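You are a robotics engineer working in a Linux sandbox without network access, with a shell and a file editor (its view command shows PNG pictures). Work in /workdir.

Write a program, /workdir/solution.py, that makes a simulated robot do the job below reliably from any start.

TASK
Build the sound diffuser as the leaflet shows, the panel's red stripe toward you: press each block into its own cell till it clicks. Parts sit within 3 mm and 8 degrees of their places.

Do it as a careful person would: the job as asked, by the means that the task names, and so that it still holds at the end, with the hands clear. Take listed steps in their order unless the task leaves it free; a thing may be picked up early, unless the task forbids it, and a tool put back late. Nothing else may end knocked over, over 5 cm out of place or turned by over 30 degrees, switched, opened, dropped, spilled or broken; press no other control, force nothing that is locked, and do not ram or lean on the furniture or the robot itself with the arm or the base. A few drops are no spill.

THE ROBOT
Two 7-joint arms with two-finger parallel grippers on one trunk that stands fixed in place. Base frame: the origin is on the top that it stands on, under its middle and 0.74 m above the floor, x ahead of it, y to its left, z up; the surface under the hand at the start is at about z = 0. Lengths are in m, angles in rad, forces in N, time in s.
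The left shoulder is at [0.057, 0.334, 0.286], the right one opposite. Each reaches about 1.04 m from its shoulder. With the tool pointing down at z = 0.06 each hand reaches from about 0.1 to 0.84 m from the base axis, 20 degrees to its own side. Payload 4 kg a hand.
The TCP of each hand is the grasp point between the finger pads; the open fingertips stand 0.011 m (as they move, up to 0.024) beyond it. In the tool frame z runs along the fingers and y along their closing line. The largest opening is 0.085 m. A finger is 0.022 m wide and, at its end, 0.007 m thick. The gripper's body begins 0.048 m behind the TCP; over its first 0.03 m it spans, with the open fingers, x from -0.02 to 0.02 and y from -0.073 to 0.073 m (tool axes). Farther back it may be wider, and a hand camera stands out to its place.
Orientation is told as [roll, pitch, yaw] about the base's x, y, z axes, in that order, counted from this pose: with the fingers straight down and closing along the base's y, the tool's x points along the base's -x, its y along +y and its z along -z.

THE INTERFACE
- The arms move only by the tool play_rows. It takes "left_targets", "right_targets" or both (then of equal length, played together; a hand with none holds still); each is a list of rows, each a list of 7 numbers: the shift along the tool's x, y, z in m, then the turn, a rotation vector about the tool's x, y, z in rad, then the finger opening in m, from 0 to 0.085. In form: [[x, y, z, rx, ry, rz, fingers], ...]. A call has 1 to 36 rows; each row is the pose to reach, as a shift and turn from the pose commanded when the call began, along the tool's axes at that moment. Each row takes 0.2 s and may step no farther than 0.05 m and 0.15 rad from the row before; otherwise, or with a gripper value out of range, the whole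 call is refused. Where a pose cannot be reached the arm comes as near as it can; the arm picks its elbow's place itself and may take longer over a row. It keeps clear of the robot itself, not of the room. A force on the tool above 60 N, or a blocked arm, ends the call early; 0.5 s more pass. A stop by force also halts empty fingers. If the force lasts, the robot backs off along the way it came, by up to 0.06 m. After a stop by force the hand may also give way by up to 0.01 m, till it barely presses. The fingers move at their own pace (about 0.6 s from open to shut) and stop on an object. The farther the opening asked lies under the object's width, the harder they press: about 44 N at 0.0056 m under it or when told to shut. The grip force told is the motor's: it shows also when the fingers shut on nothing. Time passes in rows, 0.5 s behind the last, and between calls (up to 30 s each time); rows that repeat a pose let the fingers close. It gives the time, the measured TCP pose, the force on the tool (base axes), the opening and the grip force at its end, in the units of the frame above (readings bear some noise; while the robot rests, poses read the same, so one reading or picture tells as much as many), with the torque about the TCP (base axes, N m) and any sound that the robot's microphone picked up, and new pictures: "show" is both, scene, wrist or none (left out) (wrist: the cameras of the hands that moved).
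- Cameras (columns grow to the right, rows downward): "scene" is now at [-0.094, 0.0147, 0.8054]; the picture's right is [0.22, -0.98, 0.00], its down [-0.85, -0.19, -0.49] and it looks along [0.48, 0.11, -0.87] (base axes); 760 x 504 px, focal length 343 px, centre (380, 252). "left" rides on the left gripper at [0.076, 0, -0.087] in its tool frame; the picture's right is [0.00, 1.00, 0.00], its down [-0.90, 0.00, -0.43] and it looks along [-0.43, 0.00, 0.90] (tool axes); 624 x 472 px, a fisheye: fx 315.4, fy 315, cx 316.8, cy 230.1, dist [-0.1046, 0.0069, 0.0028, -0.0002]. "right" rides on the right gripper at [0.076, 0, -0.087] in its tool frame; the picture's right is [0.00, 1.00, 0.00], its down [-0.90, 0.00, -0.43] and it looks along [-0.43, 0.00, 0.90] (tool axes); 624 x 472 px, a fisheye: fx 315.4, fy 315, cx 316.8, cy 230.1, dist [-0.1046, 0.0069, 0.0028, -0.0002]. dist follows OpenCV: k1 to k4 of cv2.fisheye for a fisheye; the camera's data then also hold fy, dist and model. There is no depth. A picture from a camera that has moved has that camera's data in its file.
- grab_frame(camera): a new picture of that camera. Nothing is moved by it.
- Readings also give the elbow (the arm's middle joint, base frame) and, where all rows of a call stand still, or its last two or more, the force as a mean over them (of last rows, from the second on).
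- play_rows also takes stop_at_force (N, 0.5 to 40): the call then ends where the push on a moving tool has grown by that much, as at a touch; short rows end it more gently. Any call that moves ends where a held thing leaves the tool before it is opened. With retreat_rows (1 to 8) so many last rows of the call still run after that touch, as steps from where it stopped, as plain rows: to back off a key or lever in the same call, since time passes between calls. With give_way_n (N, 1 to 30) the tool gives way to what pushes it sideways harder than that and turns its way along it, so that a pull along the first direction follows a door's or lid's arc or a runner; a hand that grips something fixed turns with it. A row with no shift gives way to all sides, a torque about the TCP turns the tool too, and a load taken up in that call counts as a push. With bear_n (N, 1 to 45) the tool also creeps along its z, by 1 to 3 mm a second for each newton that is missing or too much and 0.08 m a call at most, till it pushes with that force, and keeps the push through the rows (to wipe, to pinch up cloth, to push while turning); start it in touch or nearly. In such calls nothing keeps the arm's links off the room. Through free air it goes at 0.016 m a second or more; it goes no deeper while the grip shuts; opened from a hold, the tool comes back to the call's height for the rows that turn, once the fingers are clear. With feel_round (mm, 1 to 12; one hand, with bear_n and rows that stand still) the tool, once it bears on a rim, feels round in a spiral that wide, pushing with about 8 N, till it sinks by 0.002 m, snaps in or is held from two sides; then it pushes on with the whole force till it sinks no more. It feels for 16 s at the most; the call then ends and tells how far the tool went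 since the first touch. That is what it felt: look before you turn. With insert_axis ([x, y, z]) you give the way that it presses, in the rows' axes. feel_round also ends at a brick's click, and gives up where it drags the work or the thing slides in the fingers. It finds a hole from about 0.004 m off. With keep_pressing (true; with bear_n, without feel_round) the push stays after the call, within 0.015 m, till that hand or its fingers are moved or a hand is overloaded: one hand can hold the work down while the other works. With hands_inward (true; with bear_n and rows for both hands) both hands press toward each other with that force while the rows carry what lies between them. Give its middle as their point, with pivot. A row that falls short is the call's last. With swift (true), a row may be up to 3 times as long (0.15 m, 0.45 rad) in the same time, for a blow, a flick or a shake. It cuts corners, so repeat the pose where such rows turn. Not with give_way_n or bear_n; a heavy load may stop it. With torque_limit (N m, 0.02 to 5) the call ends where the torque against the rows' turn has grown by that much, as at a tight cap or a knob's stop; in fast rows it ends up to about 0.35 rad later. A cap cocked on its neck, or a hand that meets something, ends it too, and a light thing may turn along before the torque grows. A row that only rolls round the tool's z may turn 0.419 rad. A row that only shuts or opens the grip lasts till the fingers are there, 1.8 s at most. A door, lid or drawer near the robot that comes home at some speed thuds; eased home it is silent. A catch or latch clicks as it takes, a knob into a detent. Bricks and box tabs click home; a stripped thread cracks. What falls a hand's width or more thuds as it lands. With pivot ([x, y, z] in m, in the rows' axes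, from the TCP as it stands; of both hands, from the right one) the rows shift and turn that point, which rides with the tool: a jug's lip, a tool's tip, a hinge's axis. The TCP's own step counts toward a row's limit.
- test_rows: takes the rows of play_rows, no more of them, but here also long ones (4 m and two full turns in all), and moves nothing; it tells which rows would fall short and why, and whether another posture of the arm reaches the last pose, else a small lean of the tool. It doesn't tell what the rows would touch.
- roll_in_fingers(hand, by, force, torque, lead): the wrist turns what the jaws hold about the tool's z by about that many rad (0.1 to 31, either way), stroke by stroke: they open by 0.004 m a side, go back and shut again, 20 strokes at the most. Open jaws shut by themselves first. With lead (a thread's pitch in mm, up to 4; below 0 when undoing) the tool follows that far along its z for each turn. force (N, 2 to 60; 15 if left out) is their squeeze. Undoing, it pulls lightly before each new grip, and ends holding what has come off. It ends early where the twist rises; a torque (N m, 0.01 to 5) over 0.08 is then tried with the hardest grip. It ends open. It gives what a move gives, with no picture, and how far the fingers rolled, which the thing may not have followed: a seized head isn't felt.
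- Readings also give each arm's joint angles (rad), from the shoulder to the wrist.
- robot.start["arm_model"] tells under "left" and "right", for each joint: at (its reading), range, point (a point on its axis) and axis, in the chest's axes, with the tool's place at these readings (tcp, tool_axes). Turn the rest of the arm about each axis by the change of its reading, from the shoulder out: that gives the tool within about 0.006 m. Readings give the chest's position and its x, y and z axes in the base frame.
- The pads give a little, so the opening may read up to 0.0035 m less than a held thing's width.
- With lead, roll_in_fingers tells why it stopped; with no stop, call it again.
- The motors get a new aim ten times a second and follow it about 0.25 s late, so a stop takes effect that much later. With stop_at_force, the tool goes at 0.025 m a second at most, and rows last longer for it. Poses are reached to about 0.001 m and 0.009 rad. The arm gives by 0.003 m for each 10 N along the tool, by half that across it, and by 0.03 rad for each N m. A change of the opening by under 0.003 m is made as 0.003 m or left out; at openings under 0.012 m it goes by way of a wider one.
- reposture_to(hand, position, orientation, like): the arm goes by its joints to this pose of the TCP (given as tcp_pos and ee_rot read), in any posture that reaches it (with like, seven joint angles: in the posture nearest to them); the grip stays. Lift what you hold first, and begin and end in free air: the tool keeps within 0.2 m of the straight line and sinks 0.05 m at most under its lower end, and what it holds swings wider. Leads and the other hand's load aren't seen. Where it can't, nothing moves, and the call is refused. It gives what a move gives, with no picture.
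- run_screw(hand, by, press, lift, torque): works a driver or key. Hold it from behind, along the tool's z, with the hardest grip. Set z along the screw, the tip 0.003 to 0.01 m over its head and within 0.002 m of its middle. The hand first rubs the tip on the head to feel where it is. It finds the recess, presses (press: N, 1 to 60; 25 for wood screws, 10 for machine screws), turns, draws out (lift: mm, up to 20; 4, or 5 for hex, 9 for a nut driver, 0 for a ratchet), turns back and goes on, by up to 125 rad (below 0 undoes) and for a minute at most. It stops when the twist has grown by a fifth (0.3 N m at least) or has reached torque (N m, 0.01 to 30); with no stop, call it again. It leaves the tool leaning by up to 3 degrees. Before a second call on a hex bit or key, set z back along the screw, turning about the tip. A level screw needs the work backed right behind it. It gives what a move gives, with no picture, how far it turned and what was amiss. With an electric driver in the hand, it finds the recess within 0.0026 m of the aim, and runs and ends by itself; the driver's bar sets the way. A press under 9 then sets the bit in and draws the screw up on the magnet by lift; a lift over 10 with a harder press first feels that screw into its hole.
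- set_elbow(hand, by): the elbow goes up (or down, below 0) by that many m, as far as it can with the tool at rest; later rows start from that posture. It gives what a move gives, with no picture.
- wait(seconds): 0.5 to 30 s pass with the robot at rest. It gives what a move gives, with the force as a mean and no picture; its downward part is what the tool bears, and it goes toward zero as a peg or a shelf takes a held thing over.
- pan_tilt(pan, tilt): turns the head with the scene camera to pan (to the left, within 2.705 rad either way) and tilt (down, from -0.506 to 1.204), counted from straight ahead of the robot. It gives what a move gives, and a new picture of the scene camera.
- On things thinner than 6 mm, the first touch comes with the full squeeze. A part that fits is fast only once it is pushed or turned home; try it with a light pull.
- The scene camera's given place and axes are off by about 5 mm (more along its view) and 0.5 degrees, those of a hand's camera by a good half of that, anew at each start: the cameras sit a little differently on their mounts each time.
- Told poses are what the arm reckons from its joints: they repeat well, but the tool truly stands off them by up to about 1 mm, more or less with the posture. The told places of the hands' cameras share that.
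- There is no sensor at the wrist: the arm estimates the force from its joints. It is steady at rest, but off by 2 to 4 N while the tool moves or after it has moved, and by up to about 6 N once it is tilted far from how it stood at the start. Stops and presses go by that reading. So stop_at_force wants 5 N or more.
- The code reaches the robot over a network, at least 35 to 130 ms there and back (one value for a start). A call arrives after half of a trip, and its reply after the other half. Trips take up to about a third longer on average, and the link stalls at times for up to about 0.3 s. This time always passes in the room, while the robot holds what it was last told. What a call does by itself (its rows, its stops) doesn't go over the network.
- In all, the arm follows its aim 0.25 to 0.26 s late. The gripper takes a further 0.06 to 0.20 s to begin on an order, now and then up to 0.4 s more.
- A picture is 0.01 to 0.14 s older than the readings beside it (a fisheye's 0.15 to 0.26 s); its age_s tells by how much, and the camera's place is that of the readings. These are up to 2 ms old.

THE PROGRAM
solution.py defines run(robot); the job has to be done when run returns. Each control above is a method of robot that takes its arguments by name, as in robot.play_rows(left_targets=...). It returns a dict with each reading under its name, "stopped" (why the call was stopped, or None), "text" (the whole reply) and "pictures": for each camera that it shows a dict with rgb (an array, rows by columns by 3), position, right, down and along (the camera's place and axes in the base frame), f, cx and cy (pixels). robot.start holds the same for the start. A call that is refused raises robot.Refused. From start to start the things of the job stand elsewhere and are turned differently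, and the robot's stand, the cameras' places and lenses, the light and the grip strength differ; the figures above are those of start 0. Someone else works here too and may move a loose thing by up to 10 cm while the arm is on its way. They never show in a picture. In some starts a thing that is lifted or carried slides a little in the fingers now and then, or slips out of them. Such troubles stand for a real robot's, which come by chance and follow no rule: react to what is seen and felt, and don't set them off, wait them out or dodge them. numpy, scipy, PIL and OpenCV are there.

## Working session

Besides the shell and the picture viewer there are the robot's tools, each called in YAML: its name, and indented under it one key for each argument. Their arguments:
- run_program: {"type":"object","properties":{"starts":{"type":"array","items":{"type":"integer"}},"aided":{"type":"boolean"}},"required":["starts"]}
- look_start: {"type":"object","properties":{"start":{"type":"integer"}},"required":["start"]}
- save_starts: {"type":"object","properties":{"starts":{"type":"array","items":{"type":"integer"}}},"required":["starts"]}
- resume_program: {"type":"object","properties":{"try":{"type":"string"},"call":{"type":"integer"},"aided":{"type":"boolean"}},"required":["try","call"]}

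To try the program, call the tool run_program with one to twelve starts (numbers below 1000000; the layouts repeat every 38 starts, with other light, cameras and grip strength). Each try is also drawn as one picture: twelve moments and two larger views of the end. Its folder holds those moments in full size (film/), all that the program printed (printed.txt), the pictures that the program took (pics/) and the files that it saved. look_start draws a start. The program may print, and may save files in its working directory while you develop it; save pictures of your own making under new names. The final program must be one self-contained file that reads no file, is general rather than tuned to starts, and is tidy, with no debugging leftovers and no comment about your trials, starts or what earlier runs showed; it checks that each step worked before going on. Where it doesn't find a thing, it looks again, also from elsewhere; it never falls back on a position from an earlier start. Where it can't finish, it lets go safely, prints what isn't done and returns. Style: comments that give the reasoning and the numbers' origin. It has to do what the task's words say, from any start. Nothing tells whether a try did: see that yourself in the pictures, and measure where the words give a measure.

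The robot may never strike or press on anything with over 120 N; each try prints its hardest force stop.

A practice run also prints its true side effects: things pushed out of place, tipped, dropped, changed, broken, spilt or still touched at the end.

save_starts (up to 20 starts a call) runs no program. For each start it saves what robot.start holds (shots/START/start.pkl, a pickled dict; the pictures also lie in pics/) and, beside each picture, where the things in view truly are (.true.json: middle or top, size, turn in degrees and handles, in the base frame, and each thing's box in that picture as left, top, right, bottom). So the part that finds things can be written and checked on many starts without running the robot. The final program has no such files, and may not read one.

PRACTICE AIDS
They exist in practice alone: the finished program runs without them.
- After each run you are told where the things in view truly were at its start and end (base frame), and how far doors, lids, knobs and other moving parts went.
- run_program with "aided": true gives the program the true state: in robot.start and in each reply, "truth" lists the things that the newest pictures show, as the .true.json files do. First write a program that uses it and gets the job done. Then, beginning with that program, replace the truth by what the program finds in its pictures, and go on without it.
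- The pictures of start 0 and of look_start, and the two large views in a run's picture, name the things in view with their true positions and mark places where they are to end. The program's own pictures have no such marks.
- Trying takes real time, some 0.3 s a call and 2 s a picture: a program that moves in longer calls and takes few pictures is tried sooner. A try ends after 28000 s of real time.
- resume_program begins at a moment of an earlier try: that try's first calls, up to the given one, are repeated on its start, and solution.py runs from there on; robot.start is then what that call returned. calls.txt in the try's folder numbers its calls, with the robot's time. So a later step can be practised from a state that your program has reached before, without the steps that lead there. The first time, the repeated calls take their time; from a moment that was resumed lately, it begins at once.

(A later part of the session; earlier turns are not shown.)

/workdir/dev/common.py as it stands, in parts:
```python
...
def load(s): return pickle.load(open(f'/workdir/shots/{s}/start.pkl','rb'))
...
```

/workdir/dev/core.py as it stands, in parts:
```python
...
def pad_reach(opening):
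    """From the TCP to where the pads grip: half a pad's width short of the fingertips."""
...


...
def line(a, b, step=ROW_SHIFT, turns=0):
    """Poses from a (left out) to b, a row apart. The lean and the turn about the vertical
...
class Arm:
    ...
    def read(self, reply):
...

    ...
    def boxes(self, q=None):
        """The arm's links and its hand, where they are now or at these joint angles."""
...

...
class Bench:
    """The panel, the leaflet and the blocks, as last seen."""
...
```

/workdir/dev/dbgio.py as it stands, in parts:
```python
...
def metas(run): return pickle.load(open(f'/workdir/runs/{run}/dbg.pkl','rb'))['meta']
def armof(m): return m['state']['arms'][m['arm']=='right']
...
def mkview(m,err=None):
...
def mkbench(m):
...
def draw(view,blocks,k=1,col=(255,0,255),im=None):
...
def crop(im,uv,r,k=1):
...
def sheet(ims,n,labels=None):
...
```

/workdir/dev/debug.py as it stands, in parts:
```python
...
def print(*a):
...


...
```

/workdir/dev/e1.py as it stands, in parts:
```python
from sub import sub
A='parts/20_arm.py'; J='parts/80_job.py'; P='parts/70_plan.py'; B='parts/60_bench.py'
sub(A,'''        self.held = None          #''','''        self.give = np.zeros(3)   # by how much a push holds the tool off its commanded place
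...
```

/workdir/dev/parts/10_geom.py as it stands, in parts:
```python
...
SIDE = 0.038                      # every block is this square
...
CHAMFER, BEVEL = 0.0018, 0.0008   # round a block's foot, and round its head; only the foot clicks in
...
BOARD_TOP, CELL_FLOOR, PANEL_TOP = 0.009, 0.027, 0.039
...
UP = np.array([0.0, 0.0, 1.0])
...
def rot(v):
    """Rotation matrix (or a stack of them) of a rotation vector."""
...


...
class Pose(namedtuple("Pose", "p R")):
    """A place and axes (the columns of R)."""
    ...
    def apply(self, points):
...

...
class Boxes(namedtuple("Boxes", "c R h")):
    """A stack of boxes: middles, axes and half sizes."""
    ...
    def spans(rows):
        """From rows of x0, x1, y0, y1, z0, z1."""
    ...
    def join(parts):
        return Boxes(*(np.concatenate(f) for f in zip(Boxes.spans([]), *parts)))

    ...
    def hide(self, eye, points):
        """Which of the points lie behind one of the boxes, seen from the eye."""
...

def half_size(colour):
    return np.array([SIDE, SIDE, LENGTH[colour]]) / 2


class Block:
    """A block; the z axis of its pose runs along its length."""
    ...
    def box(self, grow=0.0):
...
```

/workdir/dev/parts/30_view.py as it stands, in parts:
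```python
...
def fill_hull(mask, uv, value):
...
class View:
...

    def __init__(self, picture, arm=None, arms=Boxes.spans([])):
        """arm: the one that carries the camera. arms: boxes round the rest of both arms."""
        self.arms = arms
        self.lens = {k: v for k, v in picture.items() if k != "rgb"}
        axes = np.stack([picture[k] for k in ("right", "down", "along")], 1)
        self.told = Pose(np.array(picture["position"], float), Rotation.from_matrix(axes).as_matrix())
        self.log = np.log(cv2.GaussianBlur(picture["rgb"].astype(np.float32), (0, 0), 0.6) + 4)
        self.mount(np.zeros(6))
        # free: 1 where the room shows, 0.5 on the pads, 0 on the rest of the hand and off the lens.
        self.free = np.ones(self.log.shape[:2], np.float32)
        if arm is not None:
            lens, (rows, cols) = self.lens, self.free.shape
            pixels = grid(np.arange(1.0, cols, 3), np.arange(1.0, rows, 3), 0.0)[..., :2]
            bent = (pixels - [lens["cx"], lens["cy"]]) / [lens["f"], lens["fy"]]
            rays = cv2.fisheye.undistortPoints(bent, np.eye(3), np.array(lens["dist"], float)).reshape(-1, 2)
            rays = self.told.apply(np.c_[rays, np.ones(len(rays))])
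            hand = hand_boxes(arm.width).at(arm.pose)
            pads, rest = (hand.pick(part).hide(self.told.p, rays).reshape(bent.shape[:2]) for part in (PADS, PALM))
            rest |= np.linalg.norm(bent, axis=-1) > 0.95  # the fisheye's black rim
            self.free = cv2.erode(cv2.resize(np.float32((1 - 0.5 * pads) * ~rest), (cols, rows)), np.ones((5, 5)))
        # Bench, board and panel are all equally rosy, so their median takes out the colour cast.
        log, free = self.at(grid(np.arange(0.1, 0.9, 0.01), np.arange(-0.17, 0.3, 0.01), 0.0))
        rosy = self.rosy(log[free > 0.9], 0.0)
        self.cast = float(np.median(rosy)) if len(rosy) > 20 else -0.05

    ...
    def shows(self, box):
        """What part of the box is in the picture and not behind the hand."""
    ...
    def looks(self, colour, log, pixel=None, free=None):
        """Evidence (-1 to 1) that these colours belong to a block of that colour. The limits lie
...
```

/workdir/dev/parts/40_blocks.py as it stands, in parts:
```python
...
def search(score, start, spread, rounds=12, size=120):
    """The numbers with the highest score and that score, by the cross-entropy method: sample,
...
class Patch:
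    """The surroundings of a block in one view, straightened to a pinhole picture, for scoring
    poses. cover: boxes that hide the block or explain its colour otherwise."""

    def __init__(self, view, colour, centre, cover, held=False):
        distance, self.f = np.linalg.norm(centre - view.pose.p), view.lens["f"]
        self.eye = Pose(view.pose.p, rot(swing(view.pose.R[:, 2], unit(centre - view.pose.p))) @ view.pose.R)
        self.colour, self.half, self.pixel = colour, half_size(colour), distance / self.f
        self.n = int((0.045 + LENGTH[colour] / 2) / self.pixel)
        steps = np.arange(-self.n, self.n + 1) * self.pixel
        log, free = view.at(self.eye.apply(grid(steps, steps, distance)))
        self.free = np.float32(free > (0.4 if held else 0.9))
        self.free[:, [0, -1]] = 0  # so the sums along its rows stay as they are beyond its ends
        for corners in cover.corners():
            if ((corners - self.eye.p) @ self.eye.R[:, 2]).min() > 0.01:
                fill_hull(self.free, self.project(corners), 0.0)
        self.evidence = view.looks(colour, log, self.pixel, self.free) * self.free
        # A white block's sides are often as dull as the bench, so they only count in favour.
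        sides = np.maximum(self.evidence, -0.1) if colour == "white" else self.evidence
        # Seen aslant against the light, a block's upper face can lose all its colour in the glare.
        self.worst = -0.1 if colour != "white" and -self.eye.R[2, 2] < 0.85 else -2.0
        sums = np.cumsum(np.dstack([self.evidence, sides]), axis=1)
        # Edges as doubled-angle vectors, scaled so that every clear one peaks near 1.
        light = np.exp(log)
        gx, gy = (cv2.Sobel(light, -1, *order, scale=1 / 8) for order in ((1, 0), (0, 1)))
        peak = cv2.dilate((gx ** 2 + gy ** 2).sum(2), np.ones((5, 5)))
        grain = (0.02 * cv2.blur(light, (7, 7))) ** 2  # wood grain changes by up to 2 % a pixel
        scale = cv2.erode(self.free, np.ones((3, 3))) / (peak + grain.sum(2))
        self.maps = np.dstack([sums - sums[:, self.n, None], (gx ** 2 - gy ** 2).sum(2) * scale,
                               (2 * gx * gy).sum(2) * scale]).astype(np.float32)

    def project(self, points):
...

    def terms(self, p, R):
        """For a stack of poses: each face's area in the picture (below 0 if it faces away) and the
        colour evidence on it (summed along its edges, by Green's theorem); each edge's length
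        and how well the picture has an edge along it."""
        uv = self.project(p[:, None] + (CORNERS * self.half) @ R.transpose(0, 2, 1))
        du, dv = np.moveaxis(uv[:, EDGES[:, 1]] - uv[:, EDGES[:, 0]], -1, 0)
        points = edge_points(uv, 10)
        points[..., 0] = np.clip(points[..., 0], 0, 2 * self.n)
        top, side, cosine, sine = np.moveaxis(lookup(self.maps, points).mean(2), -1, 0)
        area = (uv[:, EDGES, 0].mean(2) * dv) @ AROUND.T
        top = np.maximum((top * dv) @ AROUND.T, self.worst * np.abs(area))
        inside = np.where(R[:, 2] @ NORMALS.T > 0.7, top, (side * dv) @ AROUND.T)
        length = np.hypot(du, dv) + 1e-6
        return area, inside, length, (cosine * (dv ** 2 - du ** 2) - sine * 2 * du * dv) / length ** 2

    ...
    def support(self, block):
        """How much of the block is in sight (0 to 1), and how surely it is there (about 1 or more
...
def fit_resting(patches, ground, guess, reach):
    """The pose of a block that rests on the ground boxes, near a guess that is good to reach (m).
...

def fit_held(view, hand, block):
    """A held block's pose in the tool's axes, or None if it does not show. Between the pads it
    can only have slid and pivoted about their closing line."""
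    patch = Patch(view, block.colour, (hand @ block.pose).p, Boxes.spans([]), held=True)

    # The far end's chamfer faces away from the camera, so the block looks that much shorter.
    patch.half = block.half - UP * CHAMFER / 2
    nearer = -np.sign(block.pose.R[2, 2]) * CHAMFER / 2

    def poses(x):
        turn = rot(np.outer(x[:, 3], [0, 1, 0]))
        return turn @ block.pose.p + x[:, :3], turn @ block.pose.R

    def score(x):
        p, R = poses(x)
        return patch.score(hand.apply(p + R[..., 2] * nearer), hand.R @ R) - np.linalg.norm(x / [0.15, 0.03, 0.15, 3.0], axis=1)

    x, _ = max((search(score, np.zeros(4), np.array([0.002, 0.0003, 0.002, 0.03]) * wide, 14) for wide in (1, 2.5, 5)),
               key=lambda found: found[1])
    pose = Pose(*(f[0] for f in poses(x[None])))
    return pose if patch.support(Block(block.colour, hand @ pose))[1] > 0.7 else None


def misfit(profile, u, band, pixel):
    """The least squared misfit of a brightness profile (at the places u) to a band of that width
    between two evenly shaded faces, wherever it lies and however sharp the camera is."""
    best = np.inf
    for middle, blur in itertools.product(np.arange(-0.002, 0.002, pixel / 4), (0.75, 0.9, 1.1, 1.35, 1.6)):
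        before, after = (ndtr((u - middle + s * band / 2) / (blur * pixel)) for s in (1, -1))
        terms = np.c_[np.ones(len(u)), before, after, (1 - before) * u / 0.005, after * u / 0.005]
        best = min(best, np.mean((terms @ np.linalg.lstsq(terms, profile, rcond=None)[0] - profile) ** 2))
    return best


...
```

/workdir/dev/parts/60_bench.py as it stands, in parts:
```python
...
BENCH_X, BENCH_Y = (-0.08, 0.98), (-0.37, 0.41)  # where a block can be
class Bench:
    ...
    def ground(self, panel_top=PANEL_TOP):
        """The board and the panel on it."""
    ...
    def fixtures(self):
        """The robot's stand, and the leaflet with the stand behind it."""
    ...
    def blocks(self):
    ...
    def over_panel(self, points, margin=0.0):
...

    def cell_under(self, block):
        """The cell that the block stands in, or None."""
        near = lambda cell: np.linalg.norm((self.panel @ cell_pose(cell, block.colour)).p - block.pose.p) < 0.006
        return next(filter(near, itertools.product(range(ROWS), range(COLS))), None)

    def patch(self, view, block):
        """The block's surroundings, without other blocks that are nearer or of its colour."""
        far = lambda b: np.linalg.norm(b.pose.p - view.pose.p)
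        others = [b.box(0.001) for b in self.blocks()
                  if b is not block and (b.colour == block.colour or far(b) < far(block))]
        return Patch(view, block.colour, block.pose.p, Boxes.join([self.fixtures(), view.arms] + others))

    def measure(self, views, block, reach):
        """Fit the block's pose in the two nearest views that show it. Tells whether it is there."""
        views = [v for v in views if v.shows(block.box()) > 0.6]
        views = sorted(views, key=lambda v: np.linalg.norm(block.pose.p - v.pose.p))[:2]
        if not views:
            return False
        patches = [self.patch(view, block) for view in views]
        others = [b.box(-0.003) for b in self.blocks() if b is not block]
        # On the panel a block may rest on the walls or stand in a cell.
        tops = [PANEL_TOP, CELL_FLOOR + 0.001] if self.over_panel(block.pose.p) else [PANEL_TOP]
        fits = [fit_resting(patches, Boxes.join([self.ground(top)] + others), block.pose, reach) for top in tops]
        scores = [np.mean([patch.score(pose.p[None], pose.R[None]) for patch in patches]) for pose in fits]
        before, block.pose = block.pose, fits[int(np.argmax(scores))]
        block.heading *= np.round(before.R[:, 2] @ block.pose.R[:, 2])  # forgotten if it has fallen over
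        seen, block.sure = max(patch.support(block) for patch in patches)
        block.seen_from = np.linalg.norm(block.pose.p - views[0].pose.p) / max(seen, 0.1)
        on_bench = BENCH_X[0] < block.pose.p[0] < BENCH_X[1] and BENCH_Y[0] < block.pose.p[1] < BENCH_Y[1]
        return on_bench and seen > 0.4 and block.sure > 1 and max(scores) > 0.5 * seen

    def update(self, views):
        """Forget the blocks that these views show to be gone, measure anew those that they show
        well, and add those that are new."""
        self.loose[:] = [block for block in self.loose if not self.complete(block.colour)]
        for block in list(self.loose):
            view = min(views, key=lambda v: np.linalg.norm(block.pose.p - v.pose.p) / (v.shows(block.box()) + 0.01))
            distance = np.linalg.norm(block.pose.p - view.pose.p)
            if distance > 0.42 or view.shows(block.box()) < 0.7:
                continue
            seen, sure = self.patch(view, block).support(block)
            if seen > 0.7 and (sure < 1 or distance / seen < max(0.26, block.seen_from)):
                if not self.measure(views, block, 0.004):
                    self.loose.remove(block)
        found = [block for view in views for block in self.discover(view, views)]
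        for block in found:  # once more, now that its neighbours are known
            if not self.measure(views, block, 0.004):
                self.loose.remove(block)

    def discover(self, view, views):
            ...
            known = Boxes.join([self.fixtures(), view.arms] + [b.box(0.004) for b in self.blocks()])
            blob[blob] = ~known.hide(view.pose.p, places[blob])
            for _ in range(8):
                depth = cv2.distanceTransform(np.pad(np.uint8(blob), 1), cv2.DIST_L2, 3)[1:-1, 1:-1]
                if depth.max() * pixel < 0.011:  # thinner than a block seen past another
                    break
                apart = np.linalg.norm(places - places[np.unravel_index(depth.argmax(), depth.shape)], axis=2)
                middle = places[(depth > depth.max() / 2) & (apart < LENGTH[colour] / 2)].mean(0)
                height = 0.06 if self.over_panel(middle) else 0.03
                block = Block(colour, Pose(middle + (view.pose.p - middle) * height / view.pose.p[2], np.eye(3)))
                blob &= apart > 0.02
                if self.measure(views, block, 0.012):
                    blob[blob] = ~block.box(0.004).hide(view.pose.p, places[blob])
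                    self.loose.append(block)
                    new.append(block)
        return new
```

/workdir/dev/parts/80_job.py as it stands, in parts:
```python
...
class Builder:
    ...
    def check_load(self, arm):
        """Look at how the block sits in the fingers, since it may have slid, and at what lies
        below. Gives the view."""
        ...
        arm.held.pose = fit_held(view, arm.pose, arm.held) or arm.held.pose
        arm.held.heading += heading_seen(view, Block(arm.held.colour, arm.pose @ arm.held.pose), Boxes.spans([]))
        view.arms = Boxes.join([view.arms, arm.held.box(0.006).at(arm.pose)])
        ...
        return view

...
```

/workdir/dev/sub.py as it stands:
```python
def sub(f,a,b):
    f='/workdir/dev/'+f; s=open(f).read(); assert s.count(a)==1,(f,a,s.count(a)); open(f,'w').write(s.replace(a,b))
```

View /workdir/dev/v.jpg

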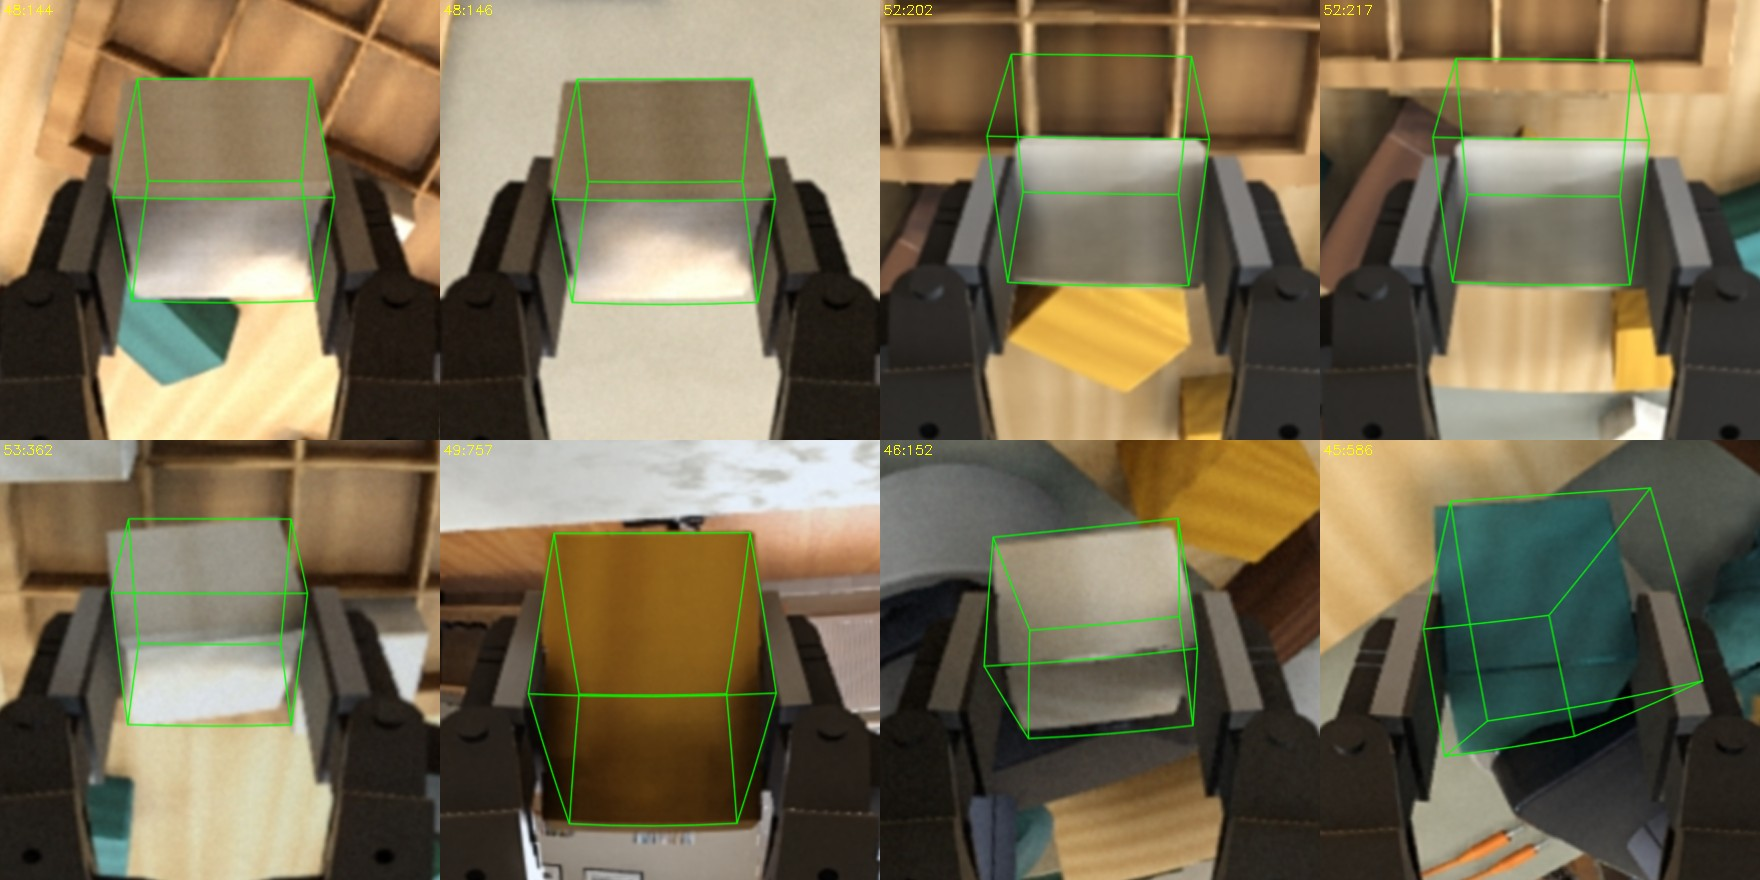

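```bash
cd /workdir/dev; cp -r parts parts_013; python - <<'E'
from sub import sub
f='parts/10_geom.py'
sub(f,'''def half_size(colour):''','''NOTHING = Boxes.spans([])


def half_size(colour):''')
sub(f,"zip(Boxes.spans([]), *parts)","zip(NOTHING, *parts)")
sub('parts/30_view.py',"arms=Boxes.spans([])","arms=NOTHING")
sub('parts/80_job.py',"arm.held.pose), Boxes.spans([]))","arm.held.pose), NOTHING)")
f='parts/40_blocks.py'
sub(f,'''    poses. cover: boxes that hide the block or explain its colour otherwise."""

    def __init__(self, view, colour, centre, cover, held=False):''','''    poses. cover: boxes that hide the block. twins: boxes of its colour behind it, against which
    only its edges tell."""

    def __init__(self, view, colour, centre, cover=NOTHING, twins=NOTHING, held=False):''')
sub(f,'''        for corners in cover.corners():
            if ((corners - self.eye.p) @ self.eye.R[:, 2]).min() > 0.01:
                fill_hull(self.free, self.project(corners), 0.0)
        self.evidence = view.looks(colour, log, self.pixel, self.free) * self.free
''','''        self.blot(cover)
        unhidden = cv2.erode(self.free, np.ones((3, 3)))
        self.blot(twins)
        # White tells only against the bench round it; in the fingers it may be shaded or dazzling.
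        self.evidence = view.looks(colour, log, self.pixel, self.free) * self.free * (colour != "white" or not held)
''')
sub(f,"scale = cv2.erode(self.free, np.ones((3, 3))) / (peak + grain.sum(2))","scale = unhidden / (peak + grain.sum(2))")
sub(f,'''    def terms(self, p, R):''','''    def blot(self, boxes):
        for corners in boxes.corners():
            if ((corners - self.eye.p) @ self.eye.R[:, 2]).min() > 0.01:
                fill_hull(self.free, self.project(corners), 0.0)

    def terms(self, p, R):''')
a=open(f).read()
i,j=a.index('def fit_held'),a.index('def misfit')
a=a[:i]+'''def fit_free(patches, guess, reach):
    """The pose of a block that may lie any way round, from views from several sides."""
    def settle(start, shift, turn, rounds):
        pose = lambda x: (start.p + x[..., :3], rot(x[..., 3:]) @ start.R)
        x, value = search(lambda x: np.mean([patch.score(*pose(x)) for patch in patches], 0),
                          np.zeros(6), [shift] * 3 + [turn] * 3, rounds)
        return Pose(*pose(x)), value

    starts = [guess] + [Pose(guess.p, R) for R in Rotation.random(16, 0).as_matrix()]
    rough = sorted((settle(start, reach, 0.25, 10) for start in starts), key=lambda found: -found[1])
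    return max((settle(pose, 0.003, 0.08, 14) for pose, _ in rough[:5]), key=lambda found: found[1])[0]


def fit_held(view, hand, block):
    """A held block's pose in the tool's axes, or None if it does not show. Between the pads it
    can only have slid and pivoted about their closing line."""
    patch = Patch(view, block.colour, (hand @ block.pose).p, held=True)

    # The far end's chamfer faces away from the camera, so the block looks that much shorter.
    patch.half = block.half - UP * CHAMFER / 2
    nearer = -np.sign(block.pose.R[2, 2]) * CHAMFER / 2

    def poses(x):
        turn = rot(np.outer(x[:, 3], [0, 1, 0]))
        return turn @ block.pose.p + x[:, :3], turn @ block.pose.R

    def score(x):
        p, R = poses(x)
        off_pads = (np.abs(np.einsum("nij,ni->nj", R, UP * pad_reach(SIDE) - p)) - block.half).max(1)
        return (patch.score(hand.apply(p + R[..., 2] * nearer), hand.R @ R)
                - np.linalg.norm(x / [0.15, 0.03, 0.15, 3.0], axis=1) - 100 * np.maximum(off_pads - 0.003, 0))

    spread = np.array([0.002, 0.0003, 0.002, 0.03])
    found = [search(score, np.zeros(4), spread * wide, 14) for wide in (1, 2.5, 5)]
    for turn in np.radians([-60, -30, 30, 60, 90]):  # it may have lain otherwise than it seemed
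        x, value = search(score, np.r_[block.pose.p - rot([0, turn, 0]) @ block.pose.p, turn], spread * 4, 14)
        found.append((x, value - 0.1))
    x, value = max(found, key=lambda f: f[1])
    return Pose(*(f[0] for f in poses(x[None]))) if value > (0.4 if block.colour == "white" else 0.7) else None


'''+a[j:]
open(f,'w').write(a)

f='parts/60_bench.py'
a=open(f).read()
i,j=a.index('    def patch(self'),a.index('    def update(self')
a=a[:i]+'''    def patch(self, view, block):
        """The block's surroundings, without other blocks that are nearer or of its colour."""
        far = lambda b: np.linalg.norm(b.pose.p - view.pose.p)
        others = [b for b in self.blocks() if b is not block]
        cover = [b.box(0.001) for b in others if far(b) < far(block) or (b.colour == block.colour and b in self.loose)]
        twins = [b.box(0.001) for b in others if b.colour == block.colour]
        return Patch(view, block.colour, block.pose.p, Boxes.join([self.fixtures(), view.arms] + cover), Boxes.join(twins))

    def measure(self, views, block, reach):
        """Fit the block's pose in the nearest views that show it. Tells whether it is there."""
        fallen = self.fallen(block)
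        views = [v for v in views if v.shows(block.box()) > 0.6]
        views = sorted(views, key=lambda v: np.linalg.norm(block.pose.p - v.pose.p))[:4 if fallen else 2]
        if not views:
            return False
        patches = [self.patch(view, block) for view in views]
        others = [b.box(-0.003) for b in self.blocks() if b is not block]
        # On the panel a block may rest on the walls, stand in a cell, or be caught any way round.
        tops = [PANEL_TOP, CELL_FLOOR + 0.001] if fallen else [PANEL_TOP]
        fits = [fit_resting(patches, Boxes.join([self.ground(top)] + others), block.pose, reach) for top in tops]
        if fallen and len(views) > 1:
            fits.append(fit_free(patches, block.pose, reach))
        scores = [np.mean([patch.score(pose.p[None], pose.R[None]) for patch in patches]) for pose in fits]
        before, block.pose = block.pose, fits[int(np.argmax(scores - 0.04 * (np.arange(len(fits)) == 2)))]
        block.heading *= np.round(before.R[:, 2] @ block.pose.R[:, 2])  # forgotten if it has fallen over
        seen, block.sure = max(patch.support(block) for patch in patches)
        block.seen_from = np.linalg.norm(block.pose.p - views[0].pose.p) / max(seen, 0.1)
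        on_bench = BENCH_X[0] < block.pose.p[0] < BENCH_X[1] and BENCH_Y[0] < block.pose.p[1] < BENCH_Y[1]
        self.dbg = (seen, block.sure, scores, [patch.support(block) for patch in patches])
        return on_bench and seen > 0.4 and block.sure > 1 and max(scores) > 0.5 * seen

'''+a[j:]
open(f,'w').write(a)
sub(f,'''    def cell_under(self''','''    def fallen(self, block):
        """Whether the block is on the panel, or leans on it."""
        return self.over_panel(block.pose.p, 0.012)

    def cell_under(self''')
sub(f,'''                height = 0.06 if self.over_panel(middle) else 0.03
                block = Block(colour, Pose(middle + (view.pose.p - middle) * height / view.pose.p[2], np.eye(3)))
                blob &= apart > 0.02
                if self.measure(views, block, 0.012):
                    blob[blob] = ~block.box(0.004).hide(view.pose.p, places[blob])
                    self.loose.append(block)
                    new.append(block)
''','''                blob &= apart > 0.02
                for height in (0.03, 0.06, 0.09, 0.12):  # on the bench, on the panel, on seated blocks
                    block = Block(colour, Pose(middle + (view.pose.p - middle) * height / view.pose.p[2], np.eye(3)))
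                    if self.fallen(block) == (height > PANEL_TOP) and self.measure(views, block, 0.012):
                        blob[blob] = ~block.box(0.004).hide(view.pose.p, places[blob])
                        self.loose.append(block)
                        new.append(block)
                        break
''')
E
./build.sh; cat > t_fall.py <<'E'
"""all surveys during which a block lay on the panel"""
from dbgio import *
import sys,glob,os,time
def fallen(m):
    b=mkbench(m); out=[]; a=armof(m)
    for t in m['truth']:
        if 'centre' not in t or 'block' not in t['name']: continue
        c=np.array(t['centre']); col=t['name'].split()[0]
        if not b.over_panel(c,.012) or (a['held'] and np.linalg.norm(c-a['pose'][0])<.07): continue
        if any(np.linalg.norm(k.pose.p-c)<.004 for k in b.blocks()[len(b.loose):]): continue
        out.append((col,c,t['tilt']))
    return out
def cases():
    if os.path.exists('fall.pkl'): return pickle.load(open('fall.pkl','rb'))
    out=[]
    for d in sorted(glob.glob('/workdir/runs/013_*')):
        run=d.split('/')[-1]; G={}
        for m in metas(run):
            F=fallen(m)
            if F and m['state']['plan']: G.setdefault((F[0][0],*np.round(F[0][1]*1e3/3).astype(int),F[0][2]//5,len(m['state']['seated'])),[]).append((m,F[0]))
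        for k,g in G.items():
            S=[m for m,_ in g if m['tag']=='survey']; n=sorted({m['state']['surveys'] for m in S})[:3]
            out.append((run,g[0][1],[[m for m in S if m['state']['surveys']==i] for i in n],[m for m,_ in g if m['tag']!='survey'][:4]))
    pickle.dump(out,open('fall.pkl','wb')); return out
if __name__=='__main__':
  for n,(run,(col,c,tilt),SS,H) in enumerate(cases()):
    if sys.argv[1:] and str(n) not in sys.argv[1:]: continue
    print(n,run[-2:],col,c*1e3,tilt,'surveys',[len(S) for S in SS],'single',[m['call'] for m in H])
    for S in SS+([H] if len(H)>1 else [])+[[h] for h in H[:1]]:
        b=mkbench(S[0]); b.loose=[k for k in b.loose if not b.over_panel(k.pose.p,.012)]; t0=time.process_time(); b.update([mkview(m) for m in S])
        print('    ',len(S),'views:',[(k.colour,((k.pose.p-c)*1e3).round().tolist(),'tilt %.0f'%np.degrees(np.arccos(abs(k.pose.R[2,2]))),'%.1f'%k.sure) for k in b.loose if b.over_panel(k.pose.p,.02)],'cpu %.0f'%(time.process_time()-t0))
E
python -c "
from t_fall import *
print(len(cases()))"; (timeout 550 python t_fall.py $(seq 0 2 60) > f0.log & timeout 550 python t_fall.py $(seq 1 2 60) > f1.log; wait); cat f0.log f1.log | tr -d "'" | cut -c1-170
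```

```text
35
0 45 white [380.  50.  50.] 22 surveys [7] single [68, 70, 72, 73]
     7 views: [(white, [-1.0, 0.0, 1.0], tilt 22, 2.5)] cpu 16
     4 views: [(white, [-2.0, 1.0, 1.0], tilt 21, 2.4)] cpu 9
     1 views: [(white, [-7.0, 2.0, 12.0], tilt 82, 1.6)] cpu 1
2 45 teal [481.  54. 152.] 34 surveys [] single [519]
     1 views: [] cpu 3
4 46 yellow [307. -41.  57.] 90 surveys [] single [358, 361]
     2 views: [(yellow, [-1.0, -1.0, 1.0], tilt 90, 1.9)] cpu 3
     1 views: [(yellow, [-1.0, -1.0, 1.0], tilt 90, 1.9)] cpu 1
6 46 teal [339. -72.  57.] 90 surveys [] single [472, 474]
     2 views: [(teal, [-2.0, -1.0, 1.0], tilt 90, 2.0)] cpu 2
     1 views: [(teal, [1.0, -3.0, -3.0], tilt 82, 2.0)] cpu 1
8 46 teal [342. -71.  57.] 90 surveys [7] single [491, 512, 518, 523]
     7 views: [(teal, [-1.0, -1.0, 2.0], tilt 90, 2.0)] cpu 5
     4 views: [(teal, [-0.0, -1.0, 1.0], tilt 90, 1.8)] cpu 5
     1 views: [(teal, [-1.0, -1.0, 1.0], tilt 90, 2.0)] cpu 1
10 46 teal [347. -74.  57.] 90 surveys [] single [565, 570]
     2 views: [(teal, [-2.0, -1.0, 1.0], tilt 90, 1.9)] cpu 2
     1 views: [(teal, [-1.0, -0.0, 1.0], tilt 90, 1.9)] cpu 1
12 47 teal [338. -20.  78.] 27 surveys [] single [505, 507, 509, 511]
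     4 views: [(teal, [-0.0, -0.0, 0.0], tilt 27, 1.9)] cpu 5
     1 views: [(teal, [-1.0, -0.0, -3.0], tilt 27, 1.9)] cpu 1
14 48 white [381.  78.  53.] 0 surveys [] single [65, 68]
     2 views: [(white, [2.0, -1.0, 1.0], tilt 0, 3.3)] cpu 15
     1 views: [(white, [2.0, -1.0, 1.0], tilt 0, 3.1)] cpu 3
16 48 white [465. -33.  52.] 152 surveys [] single [135, 137, 139]
     3 views: [(white, [2.0, -1.0, -0.0], tilt 26, 3.2)] cpu 22
     1 views: [(white, [1.0, -1.0, 1.0], tilt 25, 2.0)] cpu 2
18 49 yellow [406.   0. 110.] 180 surveys [7, 7, 7] single [405, 425, 444, 462]
     7 views: [] cpu 2
     7 views: [] cpu 2
     7 views: [(yellow, [4.0, 4.0, -2.0], tilt 71, 1.4)] cpu 4
     4 views: [(yellow, [-18.0, 34.0, -38.0], tilt 89, 1.1)] cpu 1
     1 views: [(yellow, [-18.0, 34.0, -38.0], tilt 89, 1.1)] cpu 1
20 51 white [403. -74.  53.] 5 surveys [7] single [153, 174]
     7 views: [(white, [-1.0, -1.0, 1.0], tilt 4, 3.3)] cpu 17
     2 views: [(white, [-1.0, -1.0, 1.0], tilt 5, 3.1)] cpu 13
     1 views: [(white, [-1.0, -1.0, 3.0], tilt 6, 3.2)] cpu 1
22 51 yellow [499. -30.  63.] 46 surveys [] single [482, 485, 489, 493]
     4 views: [(yellow, [-1.0, -1.0, 1.0], tilt 45, 1.9)] cpu 5
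     1 views: [(yellow, [-2.0, -1.0, 3.0], tilt 38, 1.9)] cpu 1
24 52 white [421. -77.  52.] 30 surveys [] single [80, 83, 85]
     3 views: [(white, [1.0, 1.0, 2.0], tilt 29, 3.3)] cpu 5
     1 views: [(white, [1.0, -3.0, 12.0], tilt 78, 1.1)] cpu 2
26 52 white [419. -72.  44.] 0 surveys [7] single [105, 128, 134, 137]
     7 views: [(white, [1.0, 2.0, 2.0], tilt 2, 2.8)] cpu 19
     4 views: [(white, [2.0, 1.0, 0.0], tilt 6, 2.4)] cpu 15
     1 views: [(white, [2.0, 0.0, 2.0], tilt 6, 3.3)] cpu 2
28 53 white [378.  53.  44.] 0 surveys [] single [74, 78]
     2 views: [(white, [-2.0, -0.0, -1.0], tilt 6, 2.6)] cpu 4
     1 views: [(white, [-1.0, -1.0, -1.0], tilt 0, 2.8)] cpu 2
30 53 white [463. -77.  55.] 139 surveys [7, 7, 7] single [191, 192, 213, 217]
     7 views: [(white, [-0.0, -3.0, 0.0], tilt 39, 1.8)] cpu 21
     7 views: [(white, [-0.0, -2.0, 1.0], tilt 38, 1.3)] cpu 10
     7 views: [(white, [1.0, -2.0, 1.0], tilt 42, 1.3)] cpu 12
     4 views: [(white, [-1.0, -2.0, -0.0], tilt 39, 3.2)] cpu 12
     1 views: [] cpu 0
32 53 white [463. -29.  42.] 180 surveys [] single [384, 388, 392, 394]
     4 views: [(white, [-1.0, -1.0, -1.0], tilt 4, 3.3)] cpu 17
     1 views: [(white, [-9.0, -3.0, 15.0], tilt 8, 2.0)] cpu 2
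34 54 white [461. -30.  42.] 180 surveys [] single [227, 230, 232]
     3 views: [(white, [1.0, -1.0, -1.0], tilt 6, 2.5)] cpu 12
     1 views: [(white, [0.0, -7.0, 15.0], tilt 7, 1.9)] cpu 1
1 45 yellow [503. -57.  59.] 45 surveys [7] single [203, 207, 210, 213]
     7 views: [(yellow, [-2.0, 0.0, 2.0], tilt 46, 1.9)] cpu 6
     4 views: [(yellow, [-0.0, 0.0, -1.0], tilt 44, 2.0)] cpu 5
     1 views: [(yellow, [-3.0, 6.0, 5.0], tilt 85, 1.9)] cpu 1
3 46 white [503.  11.  44.] 0 surveys [] single [81, 83]
     2 views: [(white, [-0.0, -1.0, 0.0], tilt 5, 3.0)] cpu 2
     1 views: [(white, [-2.0, 2.0, 2.0], tilt 6, 2.4)] cpu 1
5 46 yellow [502. -72.  56.] 0 surveys [] single [384, 387]
     2 views: [(yellow, [-1.0, -1.0, 2.0], tilt 1, 1.9)] cpu 3
     1 views: [(yellow, [-1.0, -0.0, -0.0], tilt 0, 1.9)] cpu 1
7 46 teal [340. -70.  57.] 90 surveys [] single [480, 485]
     2 views: [(teal, [-0.0, -1.0, 2.0], tilt 89, 2.0)] cpu 2
     1 views: [(teal, [0.0, -1.0, 1.0], tilt 90, 1.8)] cpu 1
9 46 teal [344. -71.  57.] 90 surveys [7] single [529, 532, 538, 559]
     7 views: [(teal, [0.0, -4.0, 0.0], tilt 86, 1.8)] cpu 5
     4 views: [(teal, [-0.0, -2.0, 2.0], tilt 90, 1.9)] cpu 5
     1 views: [(teal, [-1.0, -1.0, 1.0], tilt 90, 2.0)] cpu 1
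11 46 teal [354. -77.  57.] 90 surveys [7, 7, 7] single [576, 579, 580, 601]
     7 views: [(teal, [0.0, 0.0, 4.0], tilt 88, 2.0)] cpu 4
     7 views: [(teal, [-1.0, -1.0, 2.0], tilt 89, 2.0)] cpu 5
     7 views: [(teal, [-1.0, -2.0, 1.0], tilt 90, 2.0)] cpu 5
     4 views: [(teal, [-1.0, -2.0, 1.0], tilt 90, 1.9)] cpu 5
     1 views: [(teal, [-1.0, -5.0, -4.0], tilt 88, 1.7)] cpu 1
13 47 brown [379.  11.  81.] 0 surveys [] single [547, 549]
     2 views: [(brown, [-7.0, -5.0, -3.0], tilt 8, 1.8)] cpu 3
     1 views: [(brown, [-3.0, -0.0, 1.0], tilt 4, 1.8)] cpu 1
15 48 white [378.  53.  44.] 0 surveys [] single [78, 82]
     2 views: [(white, [4.0, -2.0, 4.0], tilt 7, 2.7)] cpu 9
     1 views: [(white, [2.0, -0.0, -1.0], tilt 0, 3.3)] cpu 5
17 49 white [420. -53.  53.] 0 surveys [7] single [82, 103]
     7 views: [(white, [0.0, -0.0, 3.0], tilt 3, 3.2)] cpu 12
     2 views: [(white, [1.0, -1.0, -0.0], tilt 1, 3.2)] cpu 7
     1 views: [] cpu 1
19 51 white [353. -65.  53.] 0 surveys [] single [139, 143]
     2 views: [(white, [-1.0, -3.0, 7.0], tilt 6, 1.3)] cpu 4
     1 views: [(white, [-4.0, -1.0, 1.0], tilt 0, 3.3)] cpu 2
21 51 white [419. -71.  47.] 18 surveys [] single [184, 187]
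     2 views: [(white, [-2.0, -1.0, -0.0], tilt 18, 3.3)] cpu 13
     1 views: [(white, [-2.0, -1.0, 2.0], tilt 17, 3.1)] cpu 4
23 51 teal [484.  -6.  97.] 0 surveys [] single [537, 539]
     2 views: [(teal, [-2.0, -1.0, 1.0], tilt 1, 2.0)] cpu 2
     1 views: [(teal, [-3.0, -2.0, -3.0], tilt 1, 1.8)] cpu 1
25 52 white [421. -73.  51.] 24 surveys [] single [91, 95]
     2 views: [(white, [2.0, 1.0, 1.0], tilt 23, 3.3)] cpu 3
     1 views: [(white, [8.0, 5.0, 7.0], tilt 12, 1.5)] cpu 2
27 52 white [505.  53.  54.] 46 surveys [7] single [175, 196]
     7 views: [(white, [1.0, 1.0, 2.0], tilt 44, 3.0)] cpu 13
     2 views: [(white, [1.0, 1.0, 1.0], tilt 44, 1.2)] cpu 5
     1 views: [] cpu 2
29 53 white [491.  24.  53.] 0 surveys [7] single [102, 122]
     7 views: [(white, [1.0, -1.0, 1.0], tilt 0, 2.2)] cpu 18
     2 views: [(white, [-1.0, -2.0, 1.0], tilt 2, 3.0)] cpu 10
     1 views: [] cpu 1
31 53 white [462. -74.  52.] 151 surveys [7, 7] single [315, 335, 354, 356]
     7 views: [(white, [1.0, -1.0, -1.0], tilt 25, 2.6)] cpu 18
     7 views: [(white, [0.0, -2.0, 0.0], tilt 28, 2.9)] cpu 23
     4 views: [(white, [-0.0, -2.0, -1.0], tilt 26, 3.0)] cpu 16
     1 views: [(white, [8.0, -0.0, 8.0], tilt 85, 1.4)] cpu 1
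33 54 white [421.  -6.  53.] 180 surveys [] single [208, 210]
     2 views: [(white, [-1.0, -0.0, 0.0], tilt 2, 3.2)] cpu 9
     1 views: [(white, [-0.0, -0.0, 1.0], tilt 0, 3.0)] cpu 2
```

```bash
cd /workdir/dev; cat > t_f18.py <<'E'
from t_fall import *
run,(col,c,tilt),SS,H=cases()[18]
ims=[];L=[]
om=Bench.measure
def meas(s,views,block,reach):
    p0=block.pose.p; r=om(s,views,block,reach)
    if s.over_panel(p0,.02): print('  ',block.colour,p0*1e3,'->',block.pose.p*1e3,r,np.round(s.dbg[2],2).tolist(),np.round(s.dbg[3],2).tolist())
    return r
Bench.measure=meas
for S in SS[:3]:
    b=mkbench(S[0]); b.loose=[k for k in b.loose if not b.over_panel(k.pose.p,.012)]; V=[mkview(m) for m in S]; print('survey'); b.update(V)
    T=Block(col,Pose(c,rot(UP*np.radians(-10))))
    W=sorted([v for v in V if v.shows(T.box())>.6],key=lambda v:np.linalg.norm(v.pose.p-c))[:4]
    print('  true',[np.round([b.patch(v,T).score(T.pose.p[None],T.pose.R[None])[0],*b.patch(v,T).support(T)],2).tolist() for v in W])
    for v in W: ims.append(crop(draw(v,[T],2),v.project(c),70,2))
sheet(ims,4)
E
python t_f18.py
```

```text
survey
  true [[0.72, 0.4, 1.78], [0.84, 0.4, 1.79]]
survey
  true [[0.69, 0.28, 1.62], [1.19, 0.5, 1.75]]
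survey
   yellow [423.2  69.1  60. ] -> [413.3  22.2  82.7] True [0.28, 0.37, 0.68] [[0.02, 1.71], [0.52, 1.13]]
   yellow [413.3  22.2  82.7] -> [410.2   4.5 107.6] True [0.84, 0.84, 1.02] [[0.5, 1.41], [0.47, 1.13]]
  true [[0.02, 0.03, 0.43], [0.28, 0.06, 1.75]]
```

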